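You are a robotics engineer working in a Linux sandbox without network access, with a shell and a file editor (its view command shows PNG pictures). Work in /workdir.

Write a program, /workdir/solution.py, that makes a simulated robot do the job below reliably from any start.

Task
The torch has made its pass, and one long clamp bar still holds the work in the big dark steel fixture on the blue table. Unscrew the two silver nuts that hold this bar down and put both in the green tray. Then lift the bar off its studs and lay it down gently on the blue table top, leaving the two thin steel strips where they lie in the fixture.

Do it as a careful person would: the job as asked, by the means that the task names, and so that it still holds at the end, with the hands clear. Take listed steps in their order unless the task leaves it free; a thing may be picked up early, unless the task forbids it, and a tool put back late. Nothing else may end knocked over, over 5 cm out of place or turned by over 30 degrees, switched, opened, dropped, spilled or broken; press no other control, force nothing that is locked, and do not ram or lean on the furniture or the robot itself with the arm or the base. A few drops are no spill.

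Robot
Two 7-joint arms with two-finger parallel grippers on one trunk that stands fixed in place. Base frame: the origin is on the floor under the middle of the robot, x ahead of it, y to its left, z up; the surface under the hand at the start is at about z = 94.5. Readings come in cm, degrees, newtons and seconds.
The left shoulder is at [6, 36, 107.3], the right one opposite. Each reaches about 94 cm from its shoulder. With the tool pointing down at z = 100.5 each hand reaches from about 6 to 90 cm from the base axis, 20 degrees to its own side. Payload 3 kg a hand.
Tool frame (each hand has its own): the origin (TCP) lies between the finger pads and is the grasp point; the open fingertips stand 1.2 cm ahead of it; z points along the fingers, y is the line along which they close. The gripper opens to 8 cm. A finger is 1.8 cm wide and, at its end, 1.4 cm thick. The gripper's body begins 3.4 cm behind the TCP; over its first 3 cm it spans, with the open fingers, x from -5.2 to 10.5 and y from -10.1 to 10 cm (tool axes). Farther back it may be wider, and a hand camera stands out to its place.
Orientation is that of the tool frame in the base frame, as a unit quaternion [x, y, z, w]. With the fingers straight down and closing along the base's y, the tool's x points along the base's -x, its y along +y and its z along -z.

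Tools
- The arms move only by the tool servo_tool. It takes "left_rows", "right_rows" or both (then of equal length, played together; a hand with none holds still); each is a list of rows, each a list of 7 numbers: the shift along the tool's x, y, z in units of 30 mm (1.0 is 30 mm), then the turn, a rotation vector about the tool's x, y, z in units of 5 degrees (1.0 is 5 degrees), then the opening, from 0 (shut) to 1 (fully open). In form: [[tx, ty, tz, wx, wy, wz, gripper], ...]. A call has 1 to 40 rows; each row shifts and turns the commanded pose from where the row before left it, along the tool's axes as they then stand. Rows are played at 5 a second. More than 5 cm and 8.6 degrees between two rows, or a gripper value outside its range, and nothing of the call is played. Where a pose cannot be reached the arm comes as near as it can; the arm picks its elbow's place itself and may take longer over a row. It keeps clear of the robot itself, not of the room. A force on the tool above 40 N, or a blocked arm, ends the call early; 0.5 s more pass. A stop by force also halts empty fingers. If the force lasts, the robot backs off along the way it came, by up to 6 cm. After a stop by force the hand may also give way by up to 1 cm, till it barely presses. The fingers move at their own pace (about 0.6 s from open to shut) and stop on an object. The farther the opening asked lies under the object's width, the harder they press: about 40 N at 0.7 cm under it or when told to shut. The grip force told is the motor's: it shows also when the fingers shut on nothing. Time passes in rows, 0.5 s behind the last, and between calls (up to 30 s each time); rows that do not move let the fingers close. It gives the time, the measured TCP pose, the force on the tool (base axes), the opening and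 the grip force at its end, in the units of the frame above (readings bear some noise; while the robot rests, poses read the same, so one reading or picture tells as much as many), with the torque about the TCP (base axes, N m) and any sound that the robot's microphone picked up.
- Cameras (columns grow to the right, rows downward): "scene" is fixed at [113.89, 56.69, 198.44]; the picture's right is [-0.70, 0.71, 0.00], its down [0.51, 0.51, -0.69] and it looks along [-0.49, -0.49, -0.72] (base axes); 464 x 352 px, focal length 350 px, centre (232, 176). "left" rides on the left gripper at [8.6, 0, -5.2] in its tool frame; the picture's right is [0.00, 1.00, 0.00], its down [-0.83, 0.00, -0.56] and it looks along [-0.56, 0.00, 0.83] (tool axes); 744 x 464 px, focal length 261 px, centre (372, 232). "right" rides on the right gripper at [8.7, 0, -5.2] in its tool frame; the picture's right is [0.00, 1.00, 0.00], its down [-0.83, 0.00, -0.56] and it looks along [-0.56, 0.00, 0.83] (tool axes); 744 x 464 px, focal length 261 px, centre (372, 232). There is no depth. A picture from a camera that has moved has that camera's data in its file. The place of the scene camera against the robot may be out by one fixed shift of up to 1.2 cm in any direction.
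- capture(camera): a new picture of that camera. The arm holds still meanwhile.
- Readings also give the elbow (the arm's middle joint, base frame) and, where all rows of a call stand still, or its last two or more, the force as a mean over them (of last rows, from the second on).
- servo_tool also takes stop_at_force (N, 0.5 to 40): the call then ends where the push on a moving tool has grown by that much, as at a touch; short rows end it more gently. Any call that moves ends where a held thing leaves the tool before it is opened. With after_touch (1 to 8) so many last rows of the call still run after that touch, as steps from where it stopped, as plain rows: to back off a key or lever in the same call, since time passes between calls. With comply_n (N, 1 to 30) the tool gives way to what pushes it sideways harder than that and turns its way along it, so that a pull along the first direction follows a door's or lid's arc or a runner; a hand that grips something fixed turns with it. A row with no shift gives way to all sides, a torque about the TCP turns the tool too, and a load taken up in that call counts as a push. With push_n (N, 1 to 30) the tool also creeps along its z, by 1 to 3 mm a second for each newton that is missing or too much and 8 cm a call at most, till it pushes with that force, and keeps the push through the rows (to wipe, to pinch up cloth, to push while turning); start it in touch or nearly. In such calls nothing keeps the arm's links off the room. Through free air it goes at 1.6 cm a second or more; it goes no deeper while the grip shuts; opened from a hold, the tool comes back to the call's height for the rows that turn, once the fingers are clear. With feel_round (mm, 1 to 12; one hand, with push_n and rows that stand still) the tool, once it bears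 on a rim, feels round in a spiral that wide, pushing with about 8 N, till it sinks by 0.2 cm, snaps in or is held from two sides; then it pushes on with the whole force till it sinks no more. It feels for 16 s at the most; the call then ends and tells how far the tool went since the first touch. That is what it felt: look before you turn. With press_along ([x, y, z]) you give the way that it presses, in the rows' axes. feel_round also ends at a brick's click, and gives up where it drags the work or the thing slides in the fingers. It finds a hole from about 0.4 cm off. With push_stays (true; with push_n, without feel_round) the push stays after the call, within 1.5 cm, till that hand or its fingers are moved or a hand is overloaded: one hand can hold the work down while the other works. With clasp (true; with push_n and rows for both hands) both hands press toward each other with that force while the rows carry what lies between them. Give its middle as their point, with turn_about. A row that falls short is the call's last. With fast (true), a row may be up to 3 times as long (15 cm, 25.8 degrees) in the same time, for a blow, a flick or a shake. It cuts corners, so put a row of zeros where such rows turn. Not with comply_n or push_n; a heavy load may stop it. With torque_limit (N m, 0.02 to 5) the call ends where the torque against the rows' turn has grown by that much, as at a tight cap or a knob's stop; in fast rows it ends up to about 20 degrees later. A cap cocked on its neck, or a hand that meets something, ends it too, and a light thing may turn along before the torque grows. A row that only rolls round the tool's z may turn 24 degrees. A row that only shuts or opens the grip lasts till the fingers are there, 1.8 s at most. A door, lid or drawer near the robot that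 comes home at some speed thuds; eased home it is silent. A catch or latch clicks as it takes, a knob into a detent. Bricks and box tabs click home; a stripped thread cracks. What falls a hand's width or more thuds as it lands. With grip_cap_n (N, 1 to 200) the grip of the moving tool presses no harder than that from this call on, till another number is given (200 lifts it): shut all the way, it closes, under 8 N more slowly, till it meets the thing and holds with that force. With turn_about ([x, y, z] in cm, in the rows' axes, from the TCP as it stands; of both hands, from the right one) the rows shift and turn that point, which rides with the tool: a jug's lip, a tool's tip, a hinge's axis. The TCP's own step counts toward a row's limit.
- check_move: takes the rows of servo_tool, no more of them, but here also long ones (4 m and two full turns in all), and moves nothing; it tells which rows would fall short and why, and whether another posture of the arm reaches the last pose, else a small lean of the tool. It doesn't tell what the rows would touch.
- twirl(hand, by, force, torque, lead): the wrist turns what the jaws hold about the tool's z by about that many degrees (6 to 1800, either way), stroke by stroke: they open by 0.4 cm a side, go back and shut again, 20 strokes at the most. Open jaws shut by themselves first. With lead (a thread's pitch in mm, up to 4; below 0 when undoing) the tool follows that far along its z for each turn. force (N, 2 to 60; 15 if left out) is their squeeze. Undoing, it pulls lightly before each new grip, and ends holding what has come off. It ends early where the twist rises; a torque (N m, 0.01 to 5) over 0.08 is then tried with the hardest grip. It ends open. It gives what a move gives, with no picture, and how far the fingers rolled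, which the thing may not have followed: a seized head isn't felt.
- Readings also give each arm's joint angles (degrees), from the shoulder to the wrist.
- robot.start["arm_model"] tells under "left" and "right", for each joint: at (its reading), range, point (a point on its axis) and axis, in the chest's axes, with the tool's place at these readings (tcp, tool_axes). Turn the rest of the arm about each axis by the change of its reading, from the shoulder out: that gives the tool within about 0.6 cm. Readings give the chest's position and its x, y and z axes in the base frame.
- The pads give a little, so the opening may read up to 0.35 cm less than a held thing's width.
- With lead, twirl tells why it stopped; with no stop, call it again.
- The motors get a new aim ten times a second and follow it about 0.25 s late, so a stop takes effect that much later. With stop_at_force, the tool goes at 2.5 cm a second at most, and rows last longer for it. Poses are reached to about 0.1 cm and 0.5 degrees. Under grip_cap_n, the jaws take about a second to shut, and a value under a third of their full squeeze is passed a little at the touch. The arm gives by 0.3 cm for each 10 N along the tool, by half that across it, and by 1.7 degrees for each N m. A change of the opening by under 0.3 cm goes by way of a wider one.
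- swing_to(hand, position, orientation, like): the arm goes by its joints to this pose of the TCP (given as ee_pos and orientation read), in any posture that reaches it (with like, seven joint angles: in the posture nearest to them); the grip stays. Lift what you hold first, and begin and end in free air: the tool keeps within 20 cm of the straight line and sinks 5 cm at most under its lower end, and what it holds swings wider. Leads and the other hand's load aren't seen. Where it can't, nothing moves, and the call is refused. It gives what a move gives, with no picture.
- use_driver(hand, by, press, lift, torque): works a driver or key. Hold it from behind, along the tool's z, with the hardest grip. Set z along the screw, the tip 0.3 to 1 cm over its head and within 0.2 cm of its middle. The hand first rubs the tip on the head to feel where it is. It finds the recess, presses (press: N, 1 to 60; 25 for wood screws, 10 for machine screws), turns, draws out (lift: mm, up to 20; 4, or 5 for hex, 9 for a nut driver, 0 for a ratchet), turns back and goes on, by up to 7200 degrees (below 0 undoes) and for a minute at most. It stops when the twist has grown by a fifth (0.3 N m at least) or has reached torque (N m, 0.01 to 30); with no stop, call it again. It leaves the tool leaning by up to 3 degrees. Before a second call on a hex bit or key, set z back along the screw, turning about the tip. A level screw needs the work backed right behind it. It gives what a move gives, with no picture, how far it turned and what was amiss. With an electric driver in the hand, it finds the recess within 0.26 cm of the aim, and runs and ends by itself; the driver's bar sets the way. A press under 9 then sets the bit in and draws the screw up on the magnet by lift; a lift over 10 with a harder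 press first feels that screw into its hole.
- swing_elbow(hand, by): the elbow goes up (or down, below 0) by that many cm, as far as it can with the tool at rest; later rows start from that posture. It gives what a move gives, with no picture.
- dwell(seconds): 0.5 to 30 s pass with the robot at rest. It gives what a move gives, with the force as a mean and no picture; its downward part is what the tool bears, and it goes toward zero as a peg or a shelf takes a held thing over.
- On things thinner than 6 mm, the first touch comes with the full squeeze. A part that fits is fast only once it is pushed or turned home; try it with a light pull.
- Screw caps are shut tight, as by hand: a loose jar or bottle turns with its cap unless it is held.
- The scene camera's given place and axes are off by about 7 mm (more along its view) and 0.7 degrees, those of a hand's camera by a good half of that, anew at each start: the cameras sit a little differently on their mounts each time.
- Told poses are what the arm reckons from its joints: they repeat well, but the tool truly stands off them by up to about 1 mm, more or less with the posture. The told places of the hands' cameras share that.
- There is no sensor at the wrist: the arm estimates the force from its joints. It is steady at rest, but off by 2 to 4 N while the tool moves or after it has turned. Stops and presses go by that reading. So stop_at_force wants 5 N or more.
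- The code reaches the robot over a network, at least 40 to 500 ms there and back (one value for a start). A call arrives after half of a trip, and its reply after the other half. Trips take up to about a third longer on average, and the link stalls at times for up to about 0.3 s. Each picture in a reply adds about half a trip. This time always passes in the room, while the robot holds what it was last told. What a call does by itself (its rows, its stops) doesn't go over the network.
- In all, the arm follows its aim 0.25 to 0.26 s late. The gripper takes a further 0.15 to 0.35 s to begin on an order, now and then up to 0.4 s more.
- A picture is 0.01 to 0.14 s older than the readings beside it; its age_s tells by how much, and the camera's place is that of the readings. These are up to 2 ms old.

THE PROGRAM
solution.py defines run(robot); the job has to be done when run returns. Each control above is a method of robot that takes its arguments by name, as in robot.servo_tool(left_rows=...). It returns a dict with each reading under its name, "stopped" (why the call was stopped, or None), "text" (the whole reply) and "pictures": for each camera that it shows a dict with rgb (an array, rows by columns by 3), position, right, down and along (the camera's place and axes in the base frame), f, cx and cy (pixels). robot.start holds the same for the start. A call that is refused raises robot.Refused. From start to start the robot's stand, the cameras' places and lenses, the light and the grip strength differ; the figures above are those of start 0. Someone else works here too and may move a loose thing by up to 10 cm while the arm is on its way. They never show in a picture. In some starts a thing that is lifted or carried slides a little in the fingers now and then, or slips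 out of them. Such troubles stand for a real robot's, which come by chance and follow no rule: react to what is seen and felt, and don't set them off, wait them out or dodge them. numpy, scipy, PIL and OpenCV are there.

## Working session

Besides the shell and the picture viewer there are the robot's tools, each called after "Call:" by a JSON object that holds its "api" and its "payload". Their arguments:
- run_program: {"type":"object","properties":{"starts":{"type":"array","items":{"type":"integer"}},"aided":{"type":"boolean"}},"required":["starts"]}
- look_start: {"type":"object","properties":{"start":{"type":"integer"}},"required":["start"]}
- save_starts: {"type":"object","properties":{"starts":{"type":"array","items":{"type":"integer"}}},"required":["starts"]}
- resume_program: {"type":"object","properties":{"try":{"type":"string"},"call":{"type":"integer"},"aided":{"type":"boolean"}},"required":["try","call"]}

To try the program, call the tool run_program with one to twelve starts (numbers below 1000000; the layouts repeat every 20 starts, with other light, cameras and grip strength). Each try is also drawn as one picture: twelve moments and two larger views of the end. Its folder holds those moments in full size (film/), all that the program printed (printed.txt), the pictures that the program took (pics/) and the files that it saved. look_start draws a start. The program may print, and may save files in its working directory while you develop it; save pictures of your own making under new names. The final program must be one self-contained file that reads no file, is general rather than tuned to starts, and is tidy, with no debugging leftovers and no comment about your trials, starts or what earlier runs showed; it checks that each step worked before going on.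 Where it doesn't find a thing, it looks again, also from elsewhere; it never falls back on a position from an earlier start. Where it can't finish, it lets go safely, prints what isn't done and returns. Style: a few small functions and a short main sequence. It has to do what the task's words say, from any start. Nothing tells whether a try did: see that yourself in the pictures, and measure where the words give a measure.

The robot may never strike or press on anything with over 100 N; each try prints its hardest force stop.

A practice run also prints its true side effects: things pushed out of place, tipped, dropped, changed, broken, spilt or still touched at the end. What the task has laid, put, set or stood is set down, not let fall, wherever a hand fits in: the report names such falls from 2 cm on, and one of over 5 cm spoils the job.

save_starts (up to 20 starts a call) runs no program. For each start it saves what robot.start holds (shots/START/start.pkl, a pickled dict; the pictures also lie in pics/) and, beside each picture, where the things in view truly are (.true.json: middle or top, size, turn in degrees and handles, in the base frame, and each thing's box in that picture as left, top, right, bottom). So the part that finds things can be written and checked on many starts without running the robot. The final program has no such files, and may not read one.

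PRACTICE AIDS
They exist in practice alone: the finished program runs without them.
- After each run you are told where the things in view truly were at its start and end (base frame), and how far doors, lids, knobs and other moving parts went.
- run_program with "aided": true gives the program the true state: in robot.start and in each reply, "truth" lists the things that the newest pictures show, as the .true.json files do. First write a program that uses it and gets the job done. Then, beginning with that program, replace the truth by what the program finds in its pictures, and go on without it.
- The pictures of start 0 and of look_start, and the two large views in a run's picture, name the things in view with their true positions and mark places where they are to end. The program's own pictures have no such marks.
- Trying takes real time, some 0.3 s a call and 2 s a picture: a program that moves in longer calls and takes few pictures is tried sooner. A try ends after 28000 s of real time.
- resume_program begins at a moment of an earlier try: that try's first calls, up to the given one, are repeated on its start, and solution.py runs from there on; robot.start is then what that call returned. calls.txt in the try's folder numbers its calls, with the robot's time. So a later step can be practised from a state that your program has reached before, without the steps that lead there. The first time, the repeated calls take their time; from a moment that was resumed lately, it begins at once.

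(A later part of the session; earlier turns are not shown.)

```bash
cd /workdir && ls && cat core.py
```

```text
core.py
det.py
det2.py
devlib.py
lib0.py
m0.png
m1.png
mont.py
mp.py
pics
pv.py
runs
shim.py
shots
show.py
solution.py
start0
t_drop.py
z.py
"""Put the clamp bar's two nuts in the green tray, then lay the bar on the blue table.

Lengths are in cm, angles in degrees and forces in N, all in the base frame.
"""
import itertools

import cv2
import numpy as np
from scipy.spatial.transform import Rotation

HANDS = ("left", "right")
SIDE = {"left": 1, "right": -1}
TABLE_Z = 94.5
FULL_GAP = 8.0
TIP = 1.2                      # the fingertips stand this far below the TCP
NUT_HANG = TIP + 0.5           # a held nut's underside hangs this far below the TCP
FLANGE_RADII = (1.5, 1.65, 1.8)
STUD_RADII = (0.7, 0.8, 0.9)
STUD_SPACING = 37.6
PITCH_MM = 2.0
BAR_SIZE = np.array([7.0, 42.5])
BAR_TOP, STUD_TOP, TRAY_RIM = TABLE_Z + 3.8, TABLE_Z + 6.2, TABLE_Z + 4.0


class Unfinished(Exception):
    """A step has failed and cannot be put right."""


def upright(yaw):
    return Rotation.from_euler("z", yaw, degrees=True) * Rotation.from_quat([0, 1, 0, 0])


def heading(yaw):
    return np.array([np.cos(np.radians(yaw)), np.sin(np.radians(yaw))])


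class Arms:
    """Both hands, held upright and driven to places in the base frame."""

    def __init__(self, robot):
        self.robot, self.reading = robot, robot.start
        self.opening = {hand: FULL_GAP for hand in HANDS}
        self.camera_shift = {hand: np.zeros(3) for hand in HANDS}

    def place(self, hand):
        return np.array(self.reading[hand + "_ee_pos"])

    def turn(self, hand):
        return Rotation.from_quat(self.reading[hand + "_orientation"])

    def yaw(self, hand):
        """The hand's yaw, counted within the range of its wrist."""
        x, y, _ = self.turn(hand).apply([-1, 0, 0])
        middle = -60 * SIDE[hand]
        return middle + (np.degrees(np.arctan2(y, x)) - middle + 180) % 360 - 180

    def gap(self, hand):
        return self.reading[hand + "_finger_gap"]

    def holds(self, hand, least=1.0):
        return self.opening[hand] == 0 and self.gap(hand) > least

    def play(self, rows, **options):
        self.reading = self.robot.servo_tool(
            **{hand + "_rows": np.asarray(r, float).tolist() for hand, r in rows.items()}, **options)
        return self.reading["stopped"]

    def move(self, goals, step=3.0, **options):
        """Go straight to {hand: (x, y, z, yaw)}; tells why the move was stopped, if it was."""
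        ways = {h: np.subtract(goal, [*self.place(h), self.yaw(h)]) for h, goal in goals.items()}
        leans = {h: (upright(self.yaw(h)).inv() * self.turn(h)).as_rotvec(degrees=True) for h in goals}
        need = max(max(np.linalg.norm(way[:3]) / step, np.linalg.norm([way[3], *leans[h]]) / 7)
                   for h, way in ways.items())
        count = int(np.clip(np.ceil(need), 1, 40))
        rows = {}
        for hand, way in ways.items():
            turns = [upright(self.yaw(hand) + part * way[3]) * Rotation.from_rotvec((1 - part) * leans[hand], degrees=True)
                     for part in np.linspace(0, 1, count + 1)]
            rows[hand] = [[*a.inv().apply(way[:3] / count) / 3, *(a.inv() * b).as_rotvec(degrees=True) / 5,
                           self.opening[hand] / FULL_GAP] for a, b in zip(turns, turns[1:])]
        return self.play(rows, **options)

    def to_height(self, hands, z, **options):
        return self.move({h: (*self.place(h)[:2], z, self.yaw(h)) for h in hands}, **options)

    def touch_down(self, hands, lowest):
        self.to_height(hands, lowest, step=0.25, stop_at_force=8)
        return np.mean([self.place(h)[2] for h in hands])

    def jaws(self, hands, opening):
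        self.opening.update({hand: opening for hand in hands})
        self.play({hand: [[0] * 6 + [opening / FULL_GAP]] * 3 for hand in hands})

    def look(self, hand):
        picture = dict(self.robot.capture(camera=hand)["pictures"][hand])
        picture["position"] = picture["position"] + self.turn(hand).apply(self.camera_shift[hand])
        return picture

    def survey(self, x, y=18):
        self.move({h: (*self.place(h)[:2], max(self.place(h)[2], TABLE_Z + 20), self.yaw(h)) for h in HANDS})
        self.move({h: (x, y * SIDE[h], TABLE_Z + 30, 0) for h in HANDS})
        return {hand: self.look(hand) for hand in HANDS}


def plan_view(picture, centre, half, z, cell):
    """The picture as seen from straight above on the level z: colours, what is in view, places."""
    xs, ys = (c + cell * np.arange(-round(half / cell), round(half / cell) + 1) for c in centre[:2])
    places = np.stack(np.meshgrid(xs, ys, [z], indexing="ij"), -1)[:, :, 0]
    rays = places - picture["position"]
    scale = picture["f"] / np.maximum(rays @ picture["along"], 1e-3)
    u = (picture["cx"] - 0.5 + scale * (rays @ picture["right"])).astype("f4")
    v = (picture["cy"] - 0.5 + scale * (rays @ picture["down"])).astype("f4")
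    height, width = picture["rgb"].shape[:2]
    seen = (u >= 0) & (u <= width - 1) & (v >= 0) & (v <= height - 1)
    rgb = cv2.remap(picture["rgb"], u, v, cv2.INTER_LINEAR, borderMode=cv2.BORDER_REPLICATE)
    return rgb.astype("f4"), seen, places[..., :2]


def discs(picture, centre, half, z, radii, sign=1, cell=0.1):
    """Middles of bright (sign 1) or dark (sign -1) discs on the level z, the clearest first."""
    rgb, seen, places = plan_view(picture, centre, half, z, cell)
    grey = cv2.GaussianBlur(rgb.min(2), (0, 0), 0.1 / cell)
    slopes = np.array(np.gradient(grey - cv2.GaussianBlur(grey, (0, 0), 0.4 / cell), cell))
    slopes *= -sign * seen / np.sqrt((slopes ** 2).sum(0) + 100 ** 2)
    n = round(2.2 / cell)
    offsets = np.mgrid[-n:n + 1, -n:n + 1] * cell
    r = np.hypot(*offsets) + 1e-6
    bands = [np.exp(-0.5 * ((r - radius) / 0.08) ** 2) for radius in radii]
    score = np.max([sum(cv2.filter2D(slope, -1, band / band.sum() * offset / r, borderType=cv2.BORDER_CONSTANT)
                        for slope, offset in zip(slopes, offsets)) for band in bands], axis=0)
    peaks = (score == cv2.dilate(score, np.ones(r.shape))) & (score > 0.42)
    return list(places[peaks][np.argsort(-score[peaks])])


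def is_blue(rgb):
    r, g, b = np.moveaxis(rgb, -1, 0)
    return (b > 1.5 * r + 15) & (b > g)


def is_green(rgb):
    r, g, b = np.moveaxis(rgb, -1, 0)
    return (g > 1.25 * r + 5) & (g > 1.05 * b)


def tray_outline(picture):
    rgb, seen, places = plan_view(picture, picture["position"], 60, TRAY_RIM, 0.25)
    green = cv2.morphologyEx((is_green(rgb) & seen).astype("u1"), cv2.MORPH_OPEN, np.ones((5, 5)))
    count, labels, stats, _ = cv2.connectedComponentsWithStats(green)
    if count < 2 or stats[1:, cv2.CC_STAT_AREA].max() * 0.25 ** 2 < 60:
        return None
    return cv2.convexHull(places[labels == 1 + stats[1:, cv2.CC_STAT_AREA].argmax()].astype("f4"))


def middle_of(outline):
    moments = cv2.moments(outline)
    return np.array([moments["m10"], moments["m01"]]) / moments["m00"]


def free_place(pictures, near):
    """The middle of the roomiest patch of bare table for the bar, near the given place."""
    blue = False
    for picture in pictures.values():
        rgb, seen, places = plan_view(picture, near, 60, TABLE_Z, 0.25)
        blue = blue | (is_blue(rgb) & seen)
    blue = cv2.morphologyEx(blue.astype("u1"), cv2.MORPH_CLOSE, np.ones((5, 5)))
    fits = cv2.erode(blue, np.ones(np.round(BAR_SIZE / 0.25).astype(int)), borderValue=0)
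    room = cv2.distanceTransform(fits, cv2.DIST_L2, 5) * 0.25
    merit = np.where(room > 2.5, 4 * np.minimum(room, 6) - np.linalg.norm(places - near, axis=2), -np.inf)
    return places.reshape(-1, 2)[merit.argmax()] if np.isfinite(merit.max()) else None


def find_studs(arms):
    for x in (55, 45, 65):
        pictures = arms.survey(x)
        found = [discs(p, p["position"] + [12, 0, 0], 22, BAR_TOP, FLANGE_RADII) for p in pictures.values()]
        for pair in itertools.product(*found):
            if abs(np.linalg.norm(pair[0] - pair[1]) - STUD_SPACING) < 3:
                studs = centre_on_studs(arms, dict(zip(HANDS, pair)))
                if studs:
                    return studs
    raise Unfinished("the two nuts were not found")


def centre_on_studs(arms, rough):
    """Look down on each stud from opposite sides, which cancels and reveals the camera's mounting error."""
    sights = {hand: [] for hand in HANDS}
    for turn in (0, 180):
        arms.move({h: (*(rough[h] + 7 * heading(turn)), BAR_TOP + 11, -SIDE[h] * turn) for h in HANDS})
        for hand in HANDS:
            found = discs(arms.look(hand), rough[hand], 4, STUD_TOP - 0.5, STUD_RADII, -1, 0.04)
            if not found:
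                return None
            sights[hand].append(found[0])
    studs = {hand: np.mean(sights[hand], axis=0) for hand in HANDS}
    for hand in HANDS:
        arms.camera_shift[hand] += arms.turn(hand).inv().apply([*(studs[hand] - sights[hand][1]), 0])
    return studs


def unscrew(arms, hand, stud, yaw):
    arms.opening[hand] = 5.0
    arms.move({hand: (*stud, BAR_TOP + 10, yaw)})
    arms.to_height([hand], STUD_TOP + 1)
    bar_top = arms.touch_down([hand], BAR_TOP) - TIP
    arms.move({hand: (*stud, bar_top + NUT_HANG, yaw)})
    arms.jaws([hand], 0)
    for _ in range(10):
        arms.reading = arms.robot.twirl(hand=hand, by=-1800, force=40, lead=-PITCH_MM)
        if "come off" in (arms.reading["stopped"] or ""):
            return bar_top
    raise Unfinished("the nut did not come off")


def carry_clear(arms, hand, bar_line):
    here = arms.place(hand)
    if here[0] > bar_line - 6:
        arms.to_height([hand], STUD_TOP + 0.6 + NUT_HANG)
        arms.move({hand: (bar_line - 6, here[1], STUD_TOP + 0.6 + NUT_HANG, arms.yaw(hand))})
    arms.to_height([hand], TRAY_RIM + 0.7 + NUT_HANG)


def set_nut_down(arms, hand):
    arms.touch_down([hand], TABLE_Z + TIP - 0.5)
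    arms.jaws([hand], arms.gap(hand) + 2)
    arms.to_height([hand], TABLE_Z + 16)


def to_tray(arms, tray, slot):
    z = TRAY_RIM + 0.7 + NUT_HANG
    aim = tray + [0, slot]
    for _ in range(4):
        arms.move({"right": (*aim, z, 0)})
        if not arms.holds("right"):
            return
        aim = middle_of(tray_outline(arms.look("right"))) + [0, slot]
        if np.linalg.norm(aim - arms.place("right")[:2]) < 3:
            break
    set_nut_down(arms, "right")


def pick(arms, hand, rough):
    arms.opening[hand] = 5.5
    arms.move({hand: (rough[0] + 7, rough[1], TABLE_Z + 13, 0)})
    nut = discs(arms.look(hand), rough, 6, TABLE_Z + 0.2, FLANGE_RADII, 1, 0.05)[0]
    arms.move({hand: (*nut, TABLE_Z + 9, 0)})
    arms.to_height([hand], TABLE_Z + 4)
    level = arms.touch_down([hand], TABLE_Z + TIP - 0.6) - TIP
    arms.to_height([hand], level + NUT_HANG)
    arms.jaws([hand], 0)


def move_bar(arms, studs, bar_top, goal):
    middle = (studs["left"] + studs["right"]) / 2
    along = (studs["left"] - studs["right"]) / STUD_SPACING
    yaw = np.degrees(np.arctan2(-along[0], along[1]))
    arms.opening = {h: FULL_GAP for h in HANDS}

    def both(at, z):
        return {h: (*(at + 13 * SIDE[h] * along), z, yaw - 90 * SIDE[h]) for h in HANDS}
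    arms.move(both(middle, bar_top + 14))
    arms.look("left"), arms.look("right")
    arms.move(both(middle, bar_top + 2.5))
    z = arms.touch_down(HANDS, bar_top - 1) + 0.15
    arms.to_height(HANDS, z)
    arms.jaws(HANDS, 0)
    arms.look("left"), arms.look("right")
    for at, height, step in ((middle, z + 4.2, 0.6), (middle - [6, 0], z + 4.2, 1), (middle - [8, 0], z + 1, 1), (goal, z + 1, 1.5)):
        arms.move(both(at, height), step=step)
        if not all(arms.holds(h, 6) for h in HANDS):
            arms.look("left"), arms.look("right")
            raise Unfinished("the bar slipped")
    arms.touch_down(HANDS, TABLE_Z + TIP - 0.6)
    arms.look("left"), arms.look("right")
    arms.jaws(HANDS, FULL_GAP)
    arms.to_height(HANDS, TABLE_Z + 20)
    arms.look("left"), arms.look("right")


def run(robot):
    arms = Arms(robot)
    try:
        pictures = arms.survey(32)
        tray = middle_of(tray_outline(pictures["right"]))
        studs = find_studs(arms)
        middle = (studs["left"] + studs["right"]) / 2
        spot = free_place(pictures, middle)
        print(studs, tray, spot)
        arms.move({h: (*studs[h], BAR_TOP + 12, 0) for h in HANDS})
        bar_top = unscrew(arms, "right", studs["right"], 0)
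        carry_clear(arms, "right", middle[0])
        to_tray(arms, tray, -4)
        unscrew(arms, "left", studs["left"], 0)
        carry_clear(arms, "left", middle[0])
        arms.move({"left": (*spot, arms.place("left")[2], 0)})
        set_nut_down(arms, "left")
        arms.survey(32, 24)
        pick(arms, "right", spot)
        carry_clear(arms, "right", middle[0])
        to_tray(arms, tray, 4)
        pictures = arms.survey(32)
        move_bar(arms, studs, bar_top, free_place(pictures, middle))
        arms.survey(32)
        arms.survey(55)
    except Unfinished as problem:
        print("Not done:", problem)
```

```bash
cd /workdir && cat shim.py devlib.py t_drop.py mp.py mont.py; ls runs; ls runs/007_start4
```

```text
# ---- practice shim
import pickle as _pk
class _Spy:
    def __init__(s, robot):
        s._r=robot; s.start=robot.start; s.Refused=robot.Refused; s.n=0; s.f=open('log.txt','w'); s.k=0
    def __getattr__(s, name):
        fn=getattr(s._r,name)
        def call(**kw):
            r=fn(**kw); s.n+=1
            extra=' | '.join(l for l in r['text'].split('\n') if not l.startswith(('left_','right_','chest','time_s','left joints','right joints')))
            if name=='capture':
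                c=kw['camera']; _pk.dump({'pic':r['pictures'][c],'truth':r.get('truth')},open(f'cap{s.n:03d}_{c}.pkl','wb'))
                tr=[(t['name'][:7],t['centre'],t['yaw'],t['tilt']) for t in r.get('truth') or [] if t['name'].startswith(('flange','clamp','green'))]
                s.f.write(f'{s.n} cap {c} {tr}\n')
            elif name!='check_move':
                for h in ('left','right'):
                    if h+'_rows' in kw or kw.get('hand')==h:
                        x=Rotation.from_quat(r[h+'_orientation']).apply([-1,0,0])
                        s.f.write(f"{s.n} {name[:5]} {h[0]} t{r['time_s']:.0f} {r[h+'_ee_pos']} {np.degrees(np.arctan2(x[1],x[0])):.0f} F{r[h+'_contact_force']} gap {r[h+'_finger_gap']} {r[h+'_grip_force']:.0f} {'T' if 'stop_at_force' in kw else ''} {extra}\n")
            s.f.flush()
            return r
        return call
_run=run
def run(robot):
    _run(_Spy(robot))


# ---- practice helpers
def fast_strokes(arms, studs, n=17):
    y0={'left':-180,'right':-60}
    arms.opening={h:4.2 for h in HANDS}
    arms.move({h:(*studs[h],BAR_TOP+8,y0[h]) for h in HANDS})
    arms.move({h:(*studs[h],BAR_TOP+3.5,y0[h]) for h in HANDS})
    g=4.2/8
    for k in range(n):
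        arms.move({h:(*studs[h],BAR_TOP+NUT_HANG+0.07+k*0.1333,y0[h]) for h in HANDS},step=1)
        rows=[[0]*7]*2+[[0,0,0,0,0,-4.8,0]]*10+[[0]*7]+[[0]*6+[g]]*2+[[0,0,0,0,0,4.8,g]]*10
        arms.play({h:rows for h in HANDS})
    arms.to_height(HANDS,BAR_TOP+12)
    arms.move({h:(*studs[h],BAR_TOP+12,0) for h in HANDS})
def finish_nut(arms,hand,stud,yaw=0):
    arms.opening[hand]=5.0
    arms.move({hand:(*stud,BAR_TOP+10,yaw)})
    arms.move({hand:(*stud,BAR_TOP+NUT_HANG+2.25,yaw)},step=1.5)
    arms.jaws([hand],0)
    for _ in range(3):
        arms.reading=arms.robot.twirl(hand=hand,by=-1800,force=40,lead=-PITCH_MM)
        if 'come off' in (arms.reading['stopped'] or ''): return BAR_TOP
    raise Unfinished('dev: not off')
def truth(arms,name):
    out={}
    for c in ('scene','right','left'):
        for t in arms.robot._r.capture(camera=c)['truth']:
            if t['name']==name: out[tuple(t['centre'])]=t
        if len(out)>=(2 if name=='flange nut' else 1): break
    return list(out.values())
def note(arms,*a): arms.robot.f.write('## '+' '.join(str(x) for x in a)+'\n')

def run(robot):
    arms=Arms(robot)
    rng=np.random.default_rng(int(abs(robot.start['left_ee_pos'][0])*100))
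    pictures=arms.survey(32)
    tray=middle_of(tray_outline(pictures['right']))
    studs=find_studs(arms); middle=(studs['left']+studs['right'])/2
    spot=free_place(pictures,middle)
    fast_strokes(arms,studs)
    finish_nut(arms,'right',studs['right'])
    h='right'; s=studs[h]
    hi,lo=STUD_TOP+0.6+NUT_HANG,TRAY_RIM+0.9+NUT_HANG
    arms.move({h:(*s,hi+1,0)})
    plans=[((s[0],s[1]+4),(-1,0),hi),((s[0]-4,s[1]),(-1,0),hi),((s[0]-10,s[1]),(-1,0),lo),((spot[0],s[1]+12),(0,-1),lo),((tray[0]-5,tray[1]+17),(0,-1),lo),((tray[0]-3,tray[1]+9),(0.3,-1),lo)]
    for k,(p,d,z) in enumerate(plans):
        p=np.array(p)+rng.uniform(-1,1,2); d=np.array(d)
        arms.to_height([h],hi+1); arms.move({h:(*p,hi+1,0)}); arms.to_height([h],z)
        if k%2:
            arms.play({h:[[0,0,0,0,rng.choice([-1.5,1.5]),0,0]]*3})
        v=arms.turn(h).inv().apply([*d*1.0,0])/3
        arms.play({h:[[*v,0,0,0,0]]+[[*v,0,0,0,0.5]]*4})
        arms.opening[h]=8
        arms.survey(32); arms.survey(55)
        t=min(truth(arms,'flange nut'),key=lambda t:t['centre'][1]); note(arms,'drop',k,p,t)
        c=np.array(t['centre'])
        arms.move({h:(c[0]+7.6,c[1],TABLE_Z+16,0)}); arms.look(h)
        for yaw in (0,90,45):
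            arms.opening[h]=5.5
            arms.move({h:(*c[:2],TABLE_Z+11,yaw)}); arms.to_height([h],c[2]+4)
            lv=arms.touch_down([h],TABLE_Z+TIP-0.6)-TIP
            arms.to_height([h],lv+NUT_HANG); arms.jaws([h],0); arms.to_height([h],hi+1)
            note(arms,'pick',yaw,arms.holds(h),arms.gap(h))
            if arms.holds(h): break
        else: break
    if arms.holds(h):
        arms.move({h:(*tray,hi,0)}); set_nut_down(arms,h)
    arms.survey(45,24)
    finish_nut(arms,'left',studs['left']); carry_clear(arms,'left',middle[0])
    arms.move({'left':(spot[0]-3,38,arms.place('left')[2],0)}); set_nut_down(arms,'left')
    arms.survey(45)
    along=np.array([0,1.])
    def both(at,z): return {q:(*(at+13*SIDE[q]*along),z,-90*SIDE[q]) for q in HANDS}
    at=middle
    for k,(dx,z,who) in enumerate([(rng.uniform(0.5,4),102.7,HANDS if rng.random()<0.5 else ('left',)),(9,99.3,HANDS),(rng.uniform(11,15),99.3,('right',))]):
        arms.opening={q:8 for q in HANDS}
        arms.move(both(at,TABLE_Z+16)); arms.to_height(HANDS,TABLE_Z+9)
        zz=arms.touch_down(HANDS,TABLE_Z)+0.15; arms.to_height(HANDS,zz); arms.jaws(HANDS,0)
        if not all(arms.holds(q,6) for q in HANDS): break
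        arms.move(both(at,max(z,102.7 if k==0 else 0)),step=0.6); arms.move(both(middle-[dx,0],z),step=1)
        arms.jaws(who,7.5); arms.jaws(who,0)
        note(arms,'bar drop',dx,who,truth(arms,'clamp bar'))
        for q in HANDS:
            if arms.holds(q,6): arms.touch_down([q],TABLE_Z)
        arms.jaws(HANDS,8); arms.to_height(HANDS,TABLE_Z+18)
        arms.look('left'); arms.look('right'); arms.survey(45)
        t=truth(arms,'clamp bar')[0]; note(arms,'bar lies',t,truth(arms,'steel coupon'))
        at=np.array(t['centre'][:2])
        if t['tilt']>6 or abs(t['yaw']+90)>2: break
import sys,cv2,numpy as np,pickle
out=sys.argv[1]; cols=int(sys.argv[2]); fs=sys.argv[3:]
ims=[np.ascontiguousarray(cv2.resize(pickle.load(open(f,'rb'))['pic']['rgb'],(744,464))[:,:,::-1]) for f in fs]
for im,f in zip(ims,fs): cv2.putText(im,f[-32:],(5,15),0,0.5,(0,255,255),1)
while len(ims)%cols: ims.append(ims[0]*0)
cv2.imwrite(out,np.vstack([np.hstack(ims[i:i+cols]) for i in range(0,len(ims),cols)]))
import sys,cv2,numpy as np
out=sys.argv[1]; cols=int(sys.argv[2]); fs=sys.argv[3:]
ims=[cv2.resize(cv2.imread(f),(744,464)) for f in fs]
for im,f in zip(ims,fs): cv2.putText(im,f[-32:],(5,15),0,0.5,(0,255,255),1)
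while len(ims)%cols: ims.append(ims[0]*0)
cv2.imwrite(out,np.vstack([np.hstack(ims[i:i+cols]) for i in range(0,len(ims),cols)]))
002_start0
003_start0
004_start1
004_start10
004_start11
004_start12
004_start2
004_start3
004_start4
004_start5
004_start6
004_start7
004_start8
004_start9
005_start1
005_start2
005_start3
005_start6
006_start12
006_start4
006_start5
006_start9
007_start12
007_start4
007_start5
007_start9
calls.txt
cap003_left.pkl
cap004_right.pkl
cap007_left.pkl
cap008_right.pkl
cap010_left.pkl
cap011_right.pkl
cap013_left.pkl
cap014_right.pkl
cap064_left.pkl
cap065_right.pkl
cap068_left.pkl
cap069_right.pkl
cap071_right.pkl
cap085_left.pkl
cap086_right.pkl
cap089_left.pkl
cap090_right.pkl
cap092_right.pkl
cap105_left.pkl
cap106_right.pkl
cap109_left.pkl
cap110_right.pkl
cap112_right.pkl
cap133_left.pkl
cap134_right.pkl
cap148_left.pkl
cap149_right.pkl
film
film.png
log.txt
pics
printed.txt
solution.py
```

```bash
cd /workdir && for s in 4 5 9 12; do echo == $s; grep '##' runs/007_start$s/log.txt | cut -c1-420; done; cat det2.py | head -80
```

```text
== 4
## drop 0 [ 52.09874849 -14.41650901] {'name': 'flange nut', 'centre': [50.1, -14.4, 99.0], 'size': [2.9, 3.4, 1.5], 'yaw': -150.0, 'tilt': 0, 'foot_top_z': [98.3, 99.8]}
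## pick 0 True 2.33
## drop 1 [ 48.94712504 -18.04557322] {'name': 'flange nut', 'centre': [45.6, -18.0, 97.7], 'size': [2.9, 3.4, 1.5], 'yaw': -152.0, 'tilt': 0, 'foot_top_z': [97.0, 98.5]}
## pick 0 True 2.33
## drop 2 [ 41.67454865 -18.36927486] {'name': 'flange nut', 'centre': [52.6, 19.6, 101.3], 'size': [2.9, 3.4, 1.5], 'yaw': 31.0, 'tilt': 0, 'foot_top_z': [100.6, 102.1]}
## pick 0 False 0.0
## pick 90 False 0.0
## pick 45 False 0.0
== 5
## drop 0 [56.93963562 -8.50357084] {'name': 'flange nut', 'centre': [55.2, -8.4, 99.0], 'size': [2.9, 3.4, 1.5], 'yaw': -149.0, 'tilt': 0, 'foot_top_z': [98.3, 99.8]}
## pick 0 True 2.32
## drop 1 [ 52.64875973 -13.81625372] {'name': 'flange nut', 'centre': [51.5, -13.8, 97.7], 'size': [2.9, 3.4, 1.5], 'yaw': -150.0, 'tilt': 0, 'foot_top_z': [97.0, 98.5]}
## pick 0 True 2.32
## drop 2 [ 46.96730226 -13.55004615] {'name': 'flange nut', 'centre': [43.8, -12.8, 95.8], 'size': [2.9, 3.4, 1.5], 'yaw': -75.0, 'tilt': 102, 'foot_top_z': [93.5, 98.1]}
## pick 0 True 3.22
## drop 3 [37.17455853 -0.17596428] {'name': 'flange nut', 'centre': [33.8, 1.9, 95.8], 'size': [2.9, 3.4, 1.5], 'yaw': 161.0, 'tilt': 102, 'foot_top_z': [93.5, 98.1]}
## pick 0 True 1.46
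## drop 4 [ 39.943489   -20.88477529] {'name': 'flange nut', 'centre': [40.5, -21.3, 95.2], 'size': [2.9, 3.4, 1.5], 'yaw': 22.0, 'tilt': 0, 'foot_top_z': [94.5, 96.0]}
## pick 0 False 0.0
## pick 90 True 2.64
## drop 5 [ 43.11467783 -28.58734329] {'name': 'flange nut', 'centre': [57.6, 24.6, 101.3], 'size': [2.9, 3.4, 1.5], 'yaw': 31.0, 'tilt': 0, 'foot_top_z': [100.6, 102.1]}
## pick 0 False 0.0
## pick 90 False 0.0
## pick 45 False 0.0
## bar drop 2.499305029966526 ('left',) [{'name': 'clamp bar', 'centre': [55.1, 5.7, 101.8], 'size': [42.5, 7.0, 1.0], 'yaw': -90.0, 'tilt': 2, 'foot_top_z': [100.7, 102.8]}]
## bar lies {'name': 'clamp bar', 'centre': [54.8, 5.7, 99.7], 'size': [42.5, 7.0, 1.0], 'yaw': -90.0, 'tilt': 41, 'foot_top_z': [97.0, 102.3]} [{'name': 'steel coupon', 'centre': [58.8, 5.8, 97.1], 'size': [17.0, 7.5, 0.3], 'yaw': -90.0, 'tilt': 0, 'foot_top_z': [97.0, 97.3]}, {'name': 'steel coupon', 'centre': [66.4, 5.8, 97.1], 'size': [17.0, 7.5, 0.3], 'yaw': -90.0, 'tilt': 0, 'foot_top_z': [97.0, 97.3]}]
== 9
## drop 0 [ 58.28084309 -14.79539458] {'name': 'flange nut', 'centre': [56.8, -14.7, 99.0], 'size': [2.9, 3.4, 1.5], 'yaw': -149.0, 'tilt': 0, 'foot_top_z': [98.3, 99.8]}
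## pick 0 False 0.0
## pick 90 True 2.69
## drop 1 [ 52.7674046  -17.93405245] {'name': 'flange nut', 'centre': [51.8, -17.9, 97.7], 'size': [2.9, 3.4, 1.5], 'yaw': 123.0, 'tilt': 0, 'foot_top_z': [97.0, 98.5]}
## pick 0 True 2.69
## drop 2 [ 48.47608968 -17.93687284] {'name': 'flange nut', 'centre': [46.0, -18.0, 97.7], 'size': [2.9, 3.4, 1.5], 'yaw': 123.0, 'tilt': 0, 'foot_top_z': [97.0, 98.5]}
## pick 0 True 2.69
## drop 3 [38.72451476 -6.78110312] {'name': 'flange nut', 'centre': [41.6, -9.2, 95.2], 'size': [2.9, 3.4, 1.5], 'yaw': 140.0, 'tilt': 0, 'foot_top_z': [94.5, 96.0]}
## pick 0 True 2.35
## drop 4 [ 39.10406564 -25.53306241] {'name': 'flange nut', 'centre': [39.7, -28.0, 95.2], 'size': [2.9, 3.4, 1.5], 'yaw': 151.0, 'tilt': 0, 'foot_top_z': [94.5, 96.0]}
## pick 0 True 2.66
## drop 5 [ 41.26539251 -33.89595592] {'name': 'flange nut', 'centre': [42.5, -35.3, 95.2], 'size': [2.9, 3.4, 1.5], 'yaw': 151.0, 'tilt': 0, 'foot_top_z': [94.5, 96.0]}
## pick 0 True 2.66
## bar drop 2.16940678758071 ('left', 'right') [{'name': 'clamp bar', 'centre': [53.1, 0.7, 97.7], 'size': [42.5, 7.0, 1.0], 'yaw': -90.0, 'tilt': 3, 'foot_top_z': [97.0, 98.4]}]
## bar lies {'name': 'clamp bar', 'centre': [53.1, 0.7, 97.7], 'size': [42.5, 7.0, 1.0], 'yaw': -90.0, 'tilt': 3, 'foot_top_z': [97.0, 98.4]} [{'name': 'steel coupon', 'centre': [58.8, 0.8, 97.1], 'size': [17.0, 7.5, 0.3], 'yaw': -90.0, 'tilt': 0, 'foot_top_z': [97.0, 97.3]}, {'name': 'steel coupon', 'centre': [66.4, 0.8, 97.1], 'size': [17.0, 7.5, 0.3], 'yaw': -90.0, 'tilt': 0, 'foot_top_z': [97.0, 97.3]}]
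## bar drop 9 ('left', 'right') [{'name': 'clamp bar', 'centre': [48.6, 0.7, 97.5], 'size': [42.5, 7.0, 1.0], 'yaw': -90.0, 'tilt': 0, 'foot_top_z': [97.0, 98.0]}]
## bar lies {'name': 'clamp bar', 'centre': [48.6, 0.7, 97.5], 'size': [42.5, 7.0, 1.0], 'yaw': -90.0, 'tilt': 0, 'foot_top_z': [97.0, 98.0]} [{'name': 'steel coupon', 'centre': [58.8, 0.8, 97.1], 'size': [17.0, 7.5, 0.3], 'yaw': -90.0, 'tilt': 0, 'foot_top_z': [97.0, 97.3]}, {'name': 'steel coupon', 'centre': [66.4, 0.8, 97.1], 'size': [17.0, 7.5, 0.3], 'yaw': -90.0, 'tilt': 0, 'foot_top_z': [97.0, 97.3]}]
## bar drop 12.894181331749008 ('right',) [{'name': 'clamp bar', 'centre': [44.8, 0.7, 98.2], 'size': [42.5, 7.0, 1.0], 'yaw': -90.0, 'tilt': 2, 'foot_top_z': [97.0, 99.5]}]
## bar lies {'name': 'clamp bar', 'centre': [43.7, 0.7, 96.6], 'size': [42.5, 7.0, 1.0], 'yaw': -90.0, 'tilt': 29, 'foot_top_z': [94.5, 98.8]} [{'name': 'steel coupon', 'centre': [58.8, 0.8, 97.1], 'size': [17.0, 7.5, 0.3], 'yaw': -90.0, 'tilt': 0, 'foot_top_z': [97.0, 97.3]}, {'name': 'steel coupon', 'centre': [66.4, 0.8, 97.1], 'size': [17.0, 7.5, 0.3], 'yaw': -90.0, 'tilt': 0, 'foot_top_z': [97.0, 97.3]}]
== 12
## drop 0 [ 57.04257969 -13.81723235] {'name': 'flange nut', 'centre': [55.7, -13.7, 99.0], 'size': [2.9, 3.4, 1.5], 'yaw': -149.0, 'tilt': 0, 'foot_top_z': [98.3, 99.8]}
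## pick 0 False 0.0
## pick 90 True 2.68
## drop 1 [ 54.39868508 -17.64893651] {'name': 'flange nut', 'centre': [52.9, -15.2, 98.5], 'size': [2.9, 3.4, 1.5], 'yaw': -135.0, 'tilt': 29, 'foot_top_z': [96.7, 100.2]}
## pick 0 True 2.89
## drop 2 [ 48.05127843 -18.08262932] {'name': 'flange nut', 'centre': [40.7, -16.5, 95.8], 'size': [2.9, 3.4, 1.5], 'yaw': -2.0, 'tilt': 102, 'foot_top_z': [93.5, 98.1]}
## pick 0 True 1.46
## drop 3 [38.05463088 -6.65589201] {'name': 'flange nut', 'centre': [37.9, -14.9, 95.8], 'size': [2.9, 3.4, 1.5], 'yaw': -33.0, 'tilt': 102, 'foot_top_z': [93.5, 98.1]}
## pick 0 True 1.46
## drop 4 [ 40.13951048 -24.41701077] {'name': 'flange nut', 'centre': [39.7, -25.3, 95.8], 'size': [2.9, 3.4, 1.5], 'yaw': -6.0, 'tilt': 102, 'foot_top_z': [93.5, 98.1]}
## pick 0 True 1.44
## drop 5 [ 40.48272796 -33.15563664] {'name': 'flange nut', 'centre': [42.3, -33.4, 95.6], 'size': [2.9, 3.4, 1.5], 'yaw': -35.0, 'tilt': 180, 'foot_top_z': [94.9, 96.4]}
## pick 0 False 0.0
## pick 90 True 3.38
## bar drop 1.9263721595560905 ('left', 'right') [{'name': 'clamp bar', 'centre': [54.3, 1.0, 100.2], 'size': [42.5, 7.0, 1.0], 'yaw': -90.0, 'tilt': 58, 'foot_top_z': [97.0, 103.5]}]
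## bar lies {'name': 'clamp bar', 'centre': [54.7, 1.0, 99.6], 'size': [42.5, 7.0, 1.0], 'yaw': -90.0, 'tilt': 40, 'foot_top_z': [97.0, 102.3]} [{'name': 'steel coupon', 'centre': [58.8, 0.8, 97.1], 'size': [17.0, 7.5, 0.3], 'yaw': -90.0, 'tilt': 0, 'foot_top_z': [97.0, 97.3]}, {'name': 'steel coupon', 'centre': [66.4, 0.8, 97.1], 'size': [17.0, 7.5, 0.3], 'yaw': -90.0, 'tilt': 0, 'foot_top_z': [97.0, 97.3]}]
import pickle,numpy as np,cv2,itertools
from det import plan_view
def score_map(picture,centre,half,z,cell,SOFT,HP,CORE):
    rgb,seen,places=plan_view(picture,centre,half,z,cell)
    grey=cv2.GaussianBlur(rgb.min(2),(0,0),0.1/cell)
    if HP: grey-=cv2.GaussianBlur(grey,(0,0),HP/cell)
    gx,gy=np.gradient(grey,cell)
    weight=seen/np.sqrt(gx**2+gy**2+SOFT**2)
    n=round(2.2/cell); x,y=np.mgrid[-n:n+1,-n:n+1]*cell; r=np.hypot(x,y)+1e-6
    def circle(radius):
        band=np.exp(-0.5*((r-radius)/0.08)**2); band/=band.sum()*r
        return -sum(cv2.filter2D(g*weight,-1,band*d,borderType=cv2.BORDER_CONSTANT) for g,d in ((gx,x),(gy,y)))
    score=np.max([circle(q) for q in (1.5,1.65,1.8)],axis=0)
    if CORE: score=score+CORE*cv2.dilate(-circle(0.75),np.ones((round(1.0/cell)*2+1,)*2))
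    peaks=(score==cv2.dilate(score,np.ones((2*n+1,)*2)))&(score>0.05)
    return sorted([(100*float(score[i,j]),places[i,j]) for i,j in np.argwhere(peaks)],key=lambda o:-o[0])
data=[]
for i in range(1,13):
  for h in ('left','right'):
    for t in ('look','a','b'):
        D=pickle.load(open(f'runs/004_start{i}/{t}_{h}.pkl','rb'))
        n=[x['centre'] for x in D['truth'] if x['name']=='flange nut']; n=np.array((max if h=='left' else min)(n,key=lambda c:c[1]))
        data.append((t,D['pic'],n))
for SOFT,HP,CORE in itertools.product((25,60,150),(0,0.4),(0,0.5)):
    R={'look':([],[]),'a':([],[])}; e=[]
    for t,p,n in data:
        c=score_map(p,(60,p['position'][1]),(22,20),98.5,0.1,SOFT,HP,CORE) if t=='look' else score_map(p,n,(8,8),98.5,0.05,SOFT,HP,CORE)
        d=[np.hypot(*(q-n)[:2]) for s,q in c]; k=int(np.argmin(d)); key='look' if t=='look' else 'a'
        R[key][0].append(c[k][0]); R[key][1].append(max([s for m,(s,q) in enumerate(c) if m!=k]+[0]))
        if t!='look': e.append((c[k][1]-n)[:2])
    e=np.array(e).reshape(-1,2,2).mean(1)
    print(SOFT,HP,CORE,{k:(round(min(a)),round(np.median(a)),round(max(b)),round(min(np.array(a)/np.maximum(b,1)),2)) for k,(a,b) in R.items()},e.mean(0).round(2),abs(e).max(0).round(2))
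```

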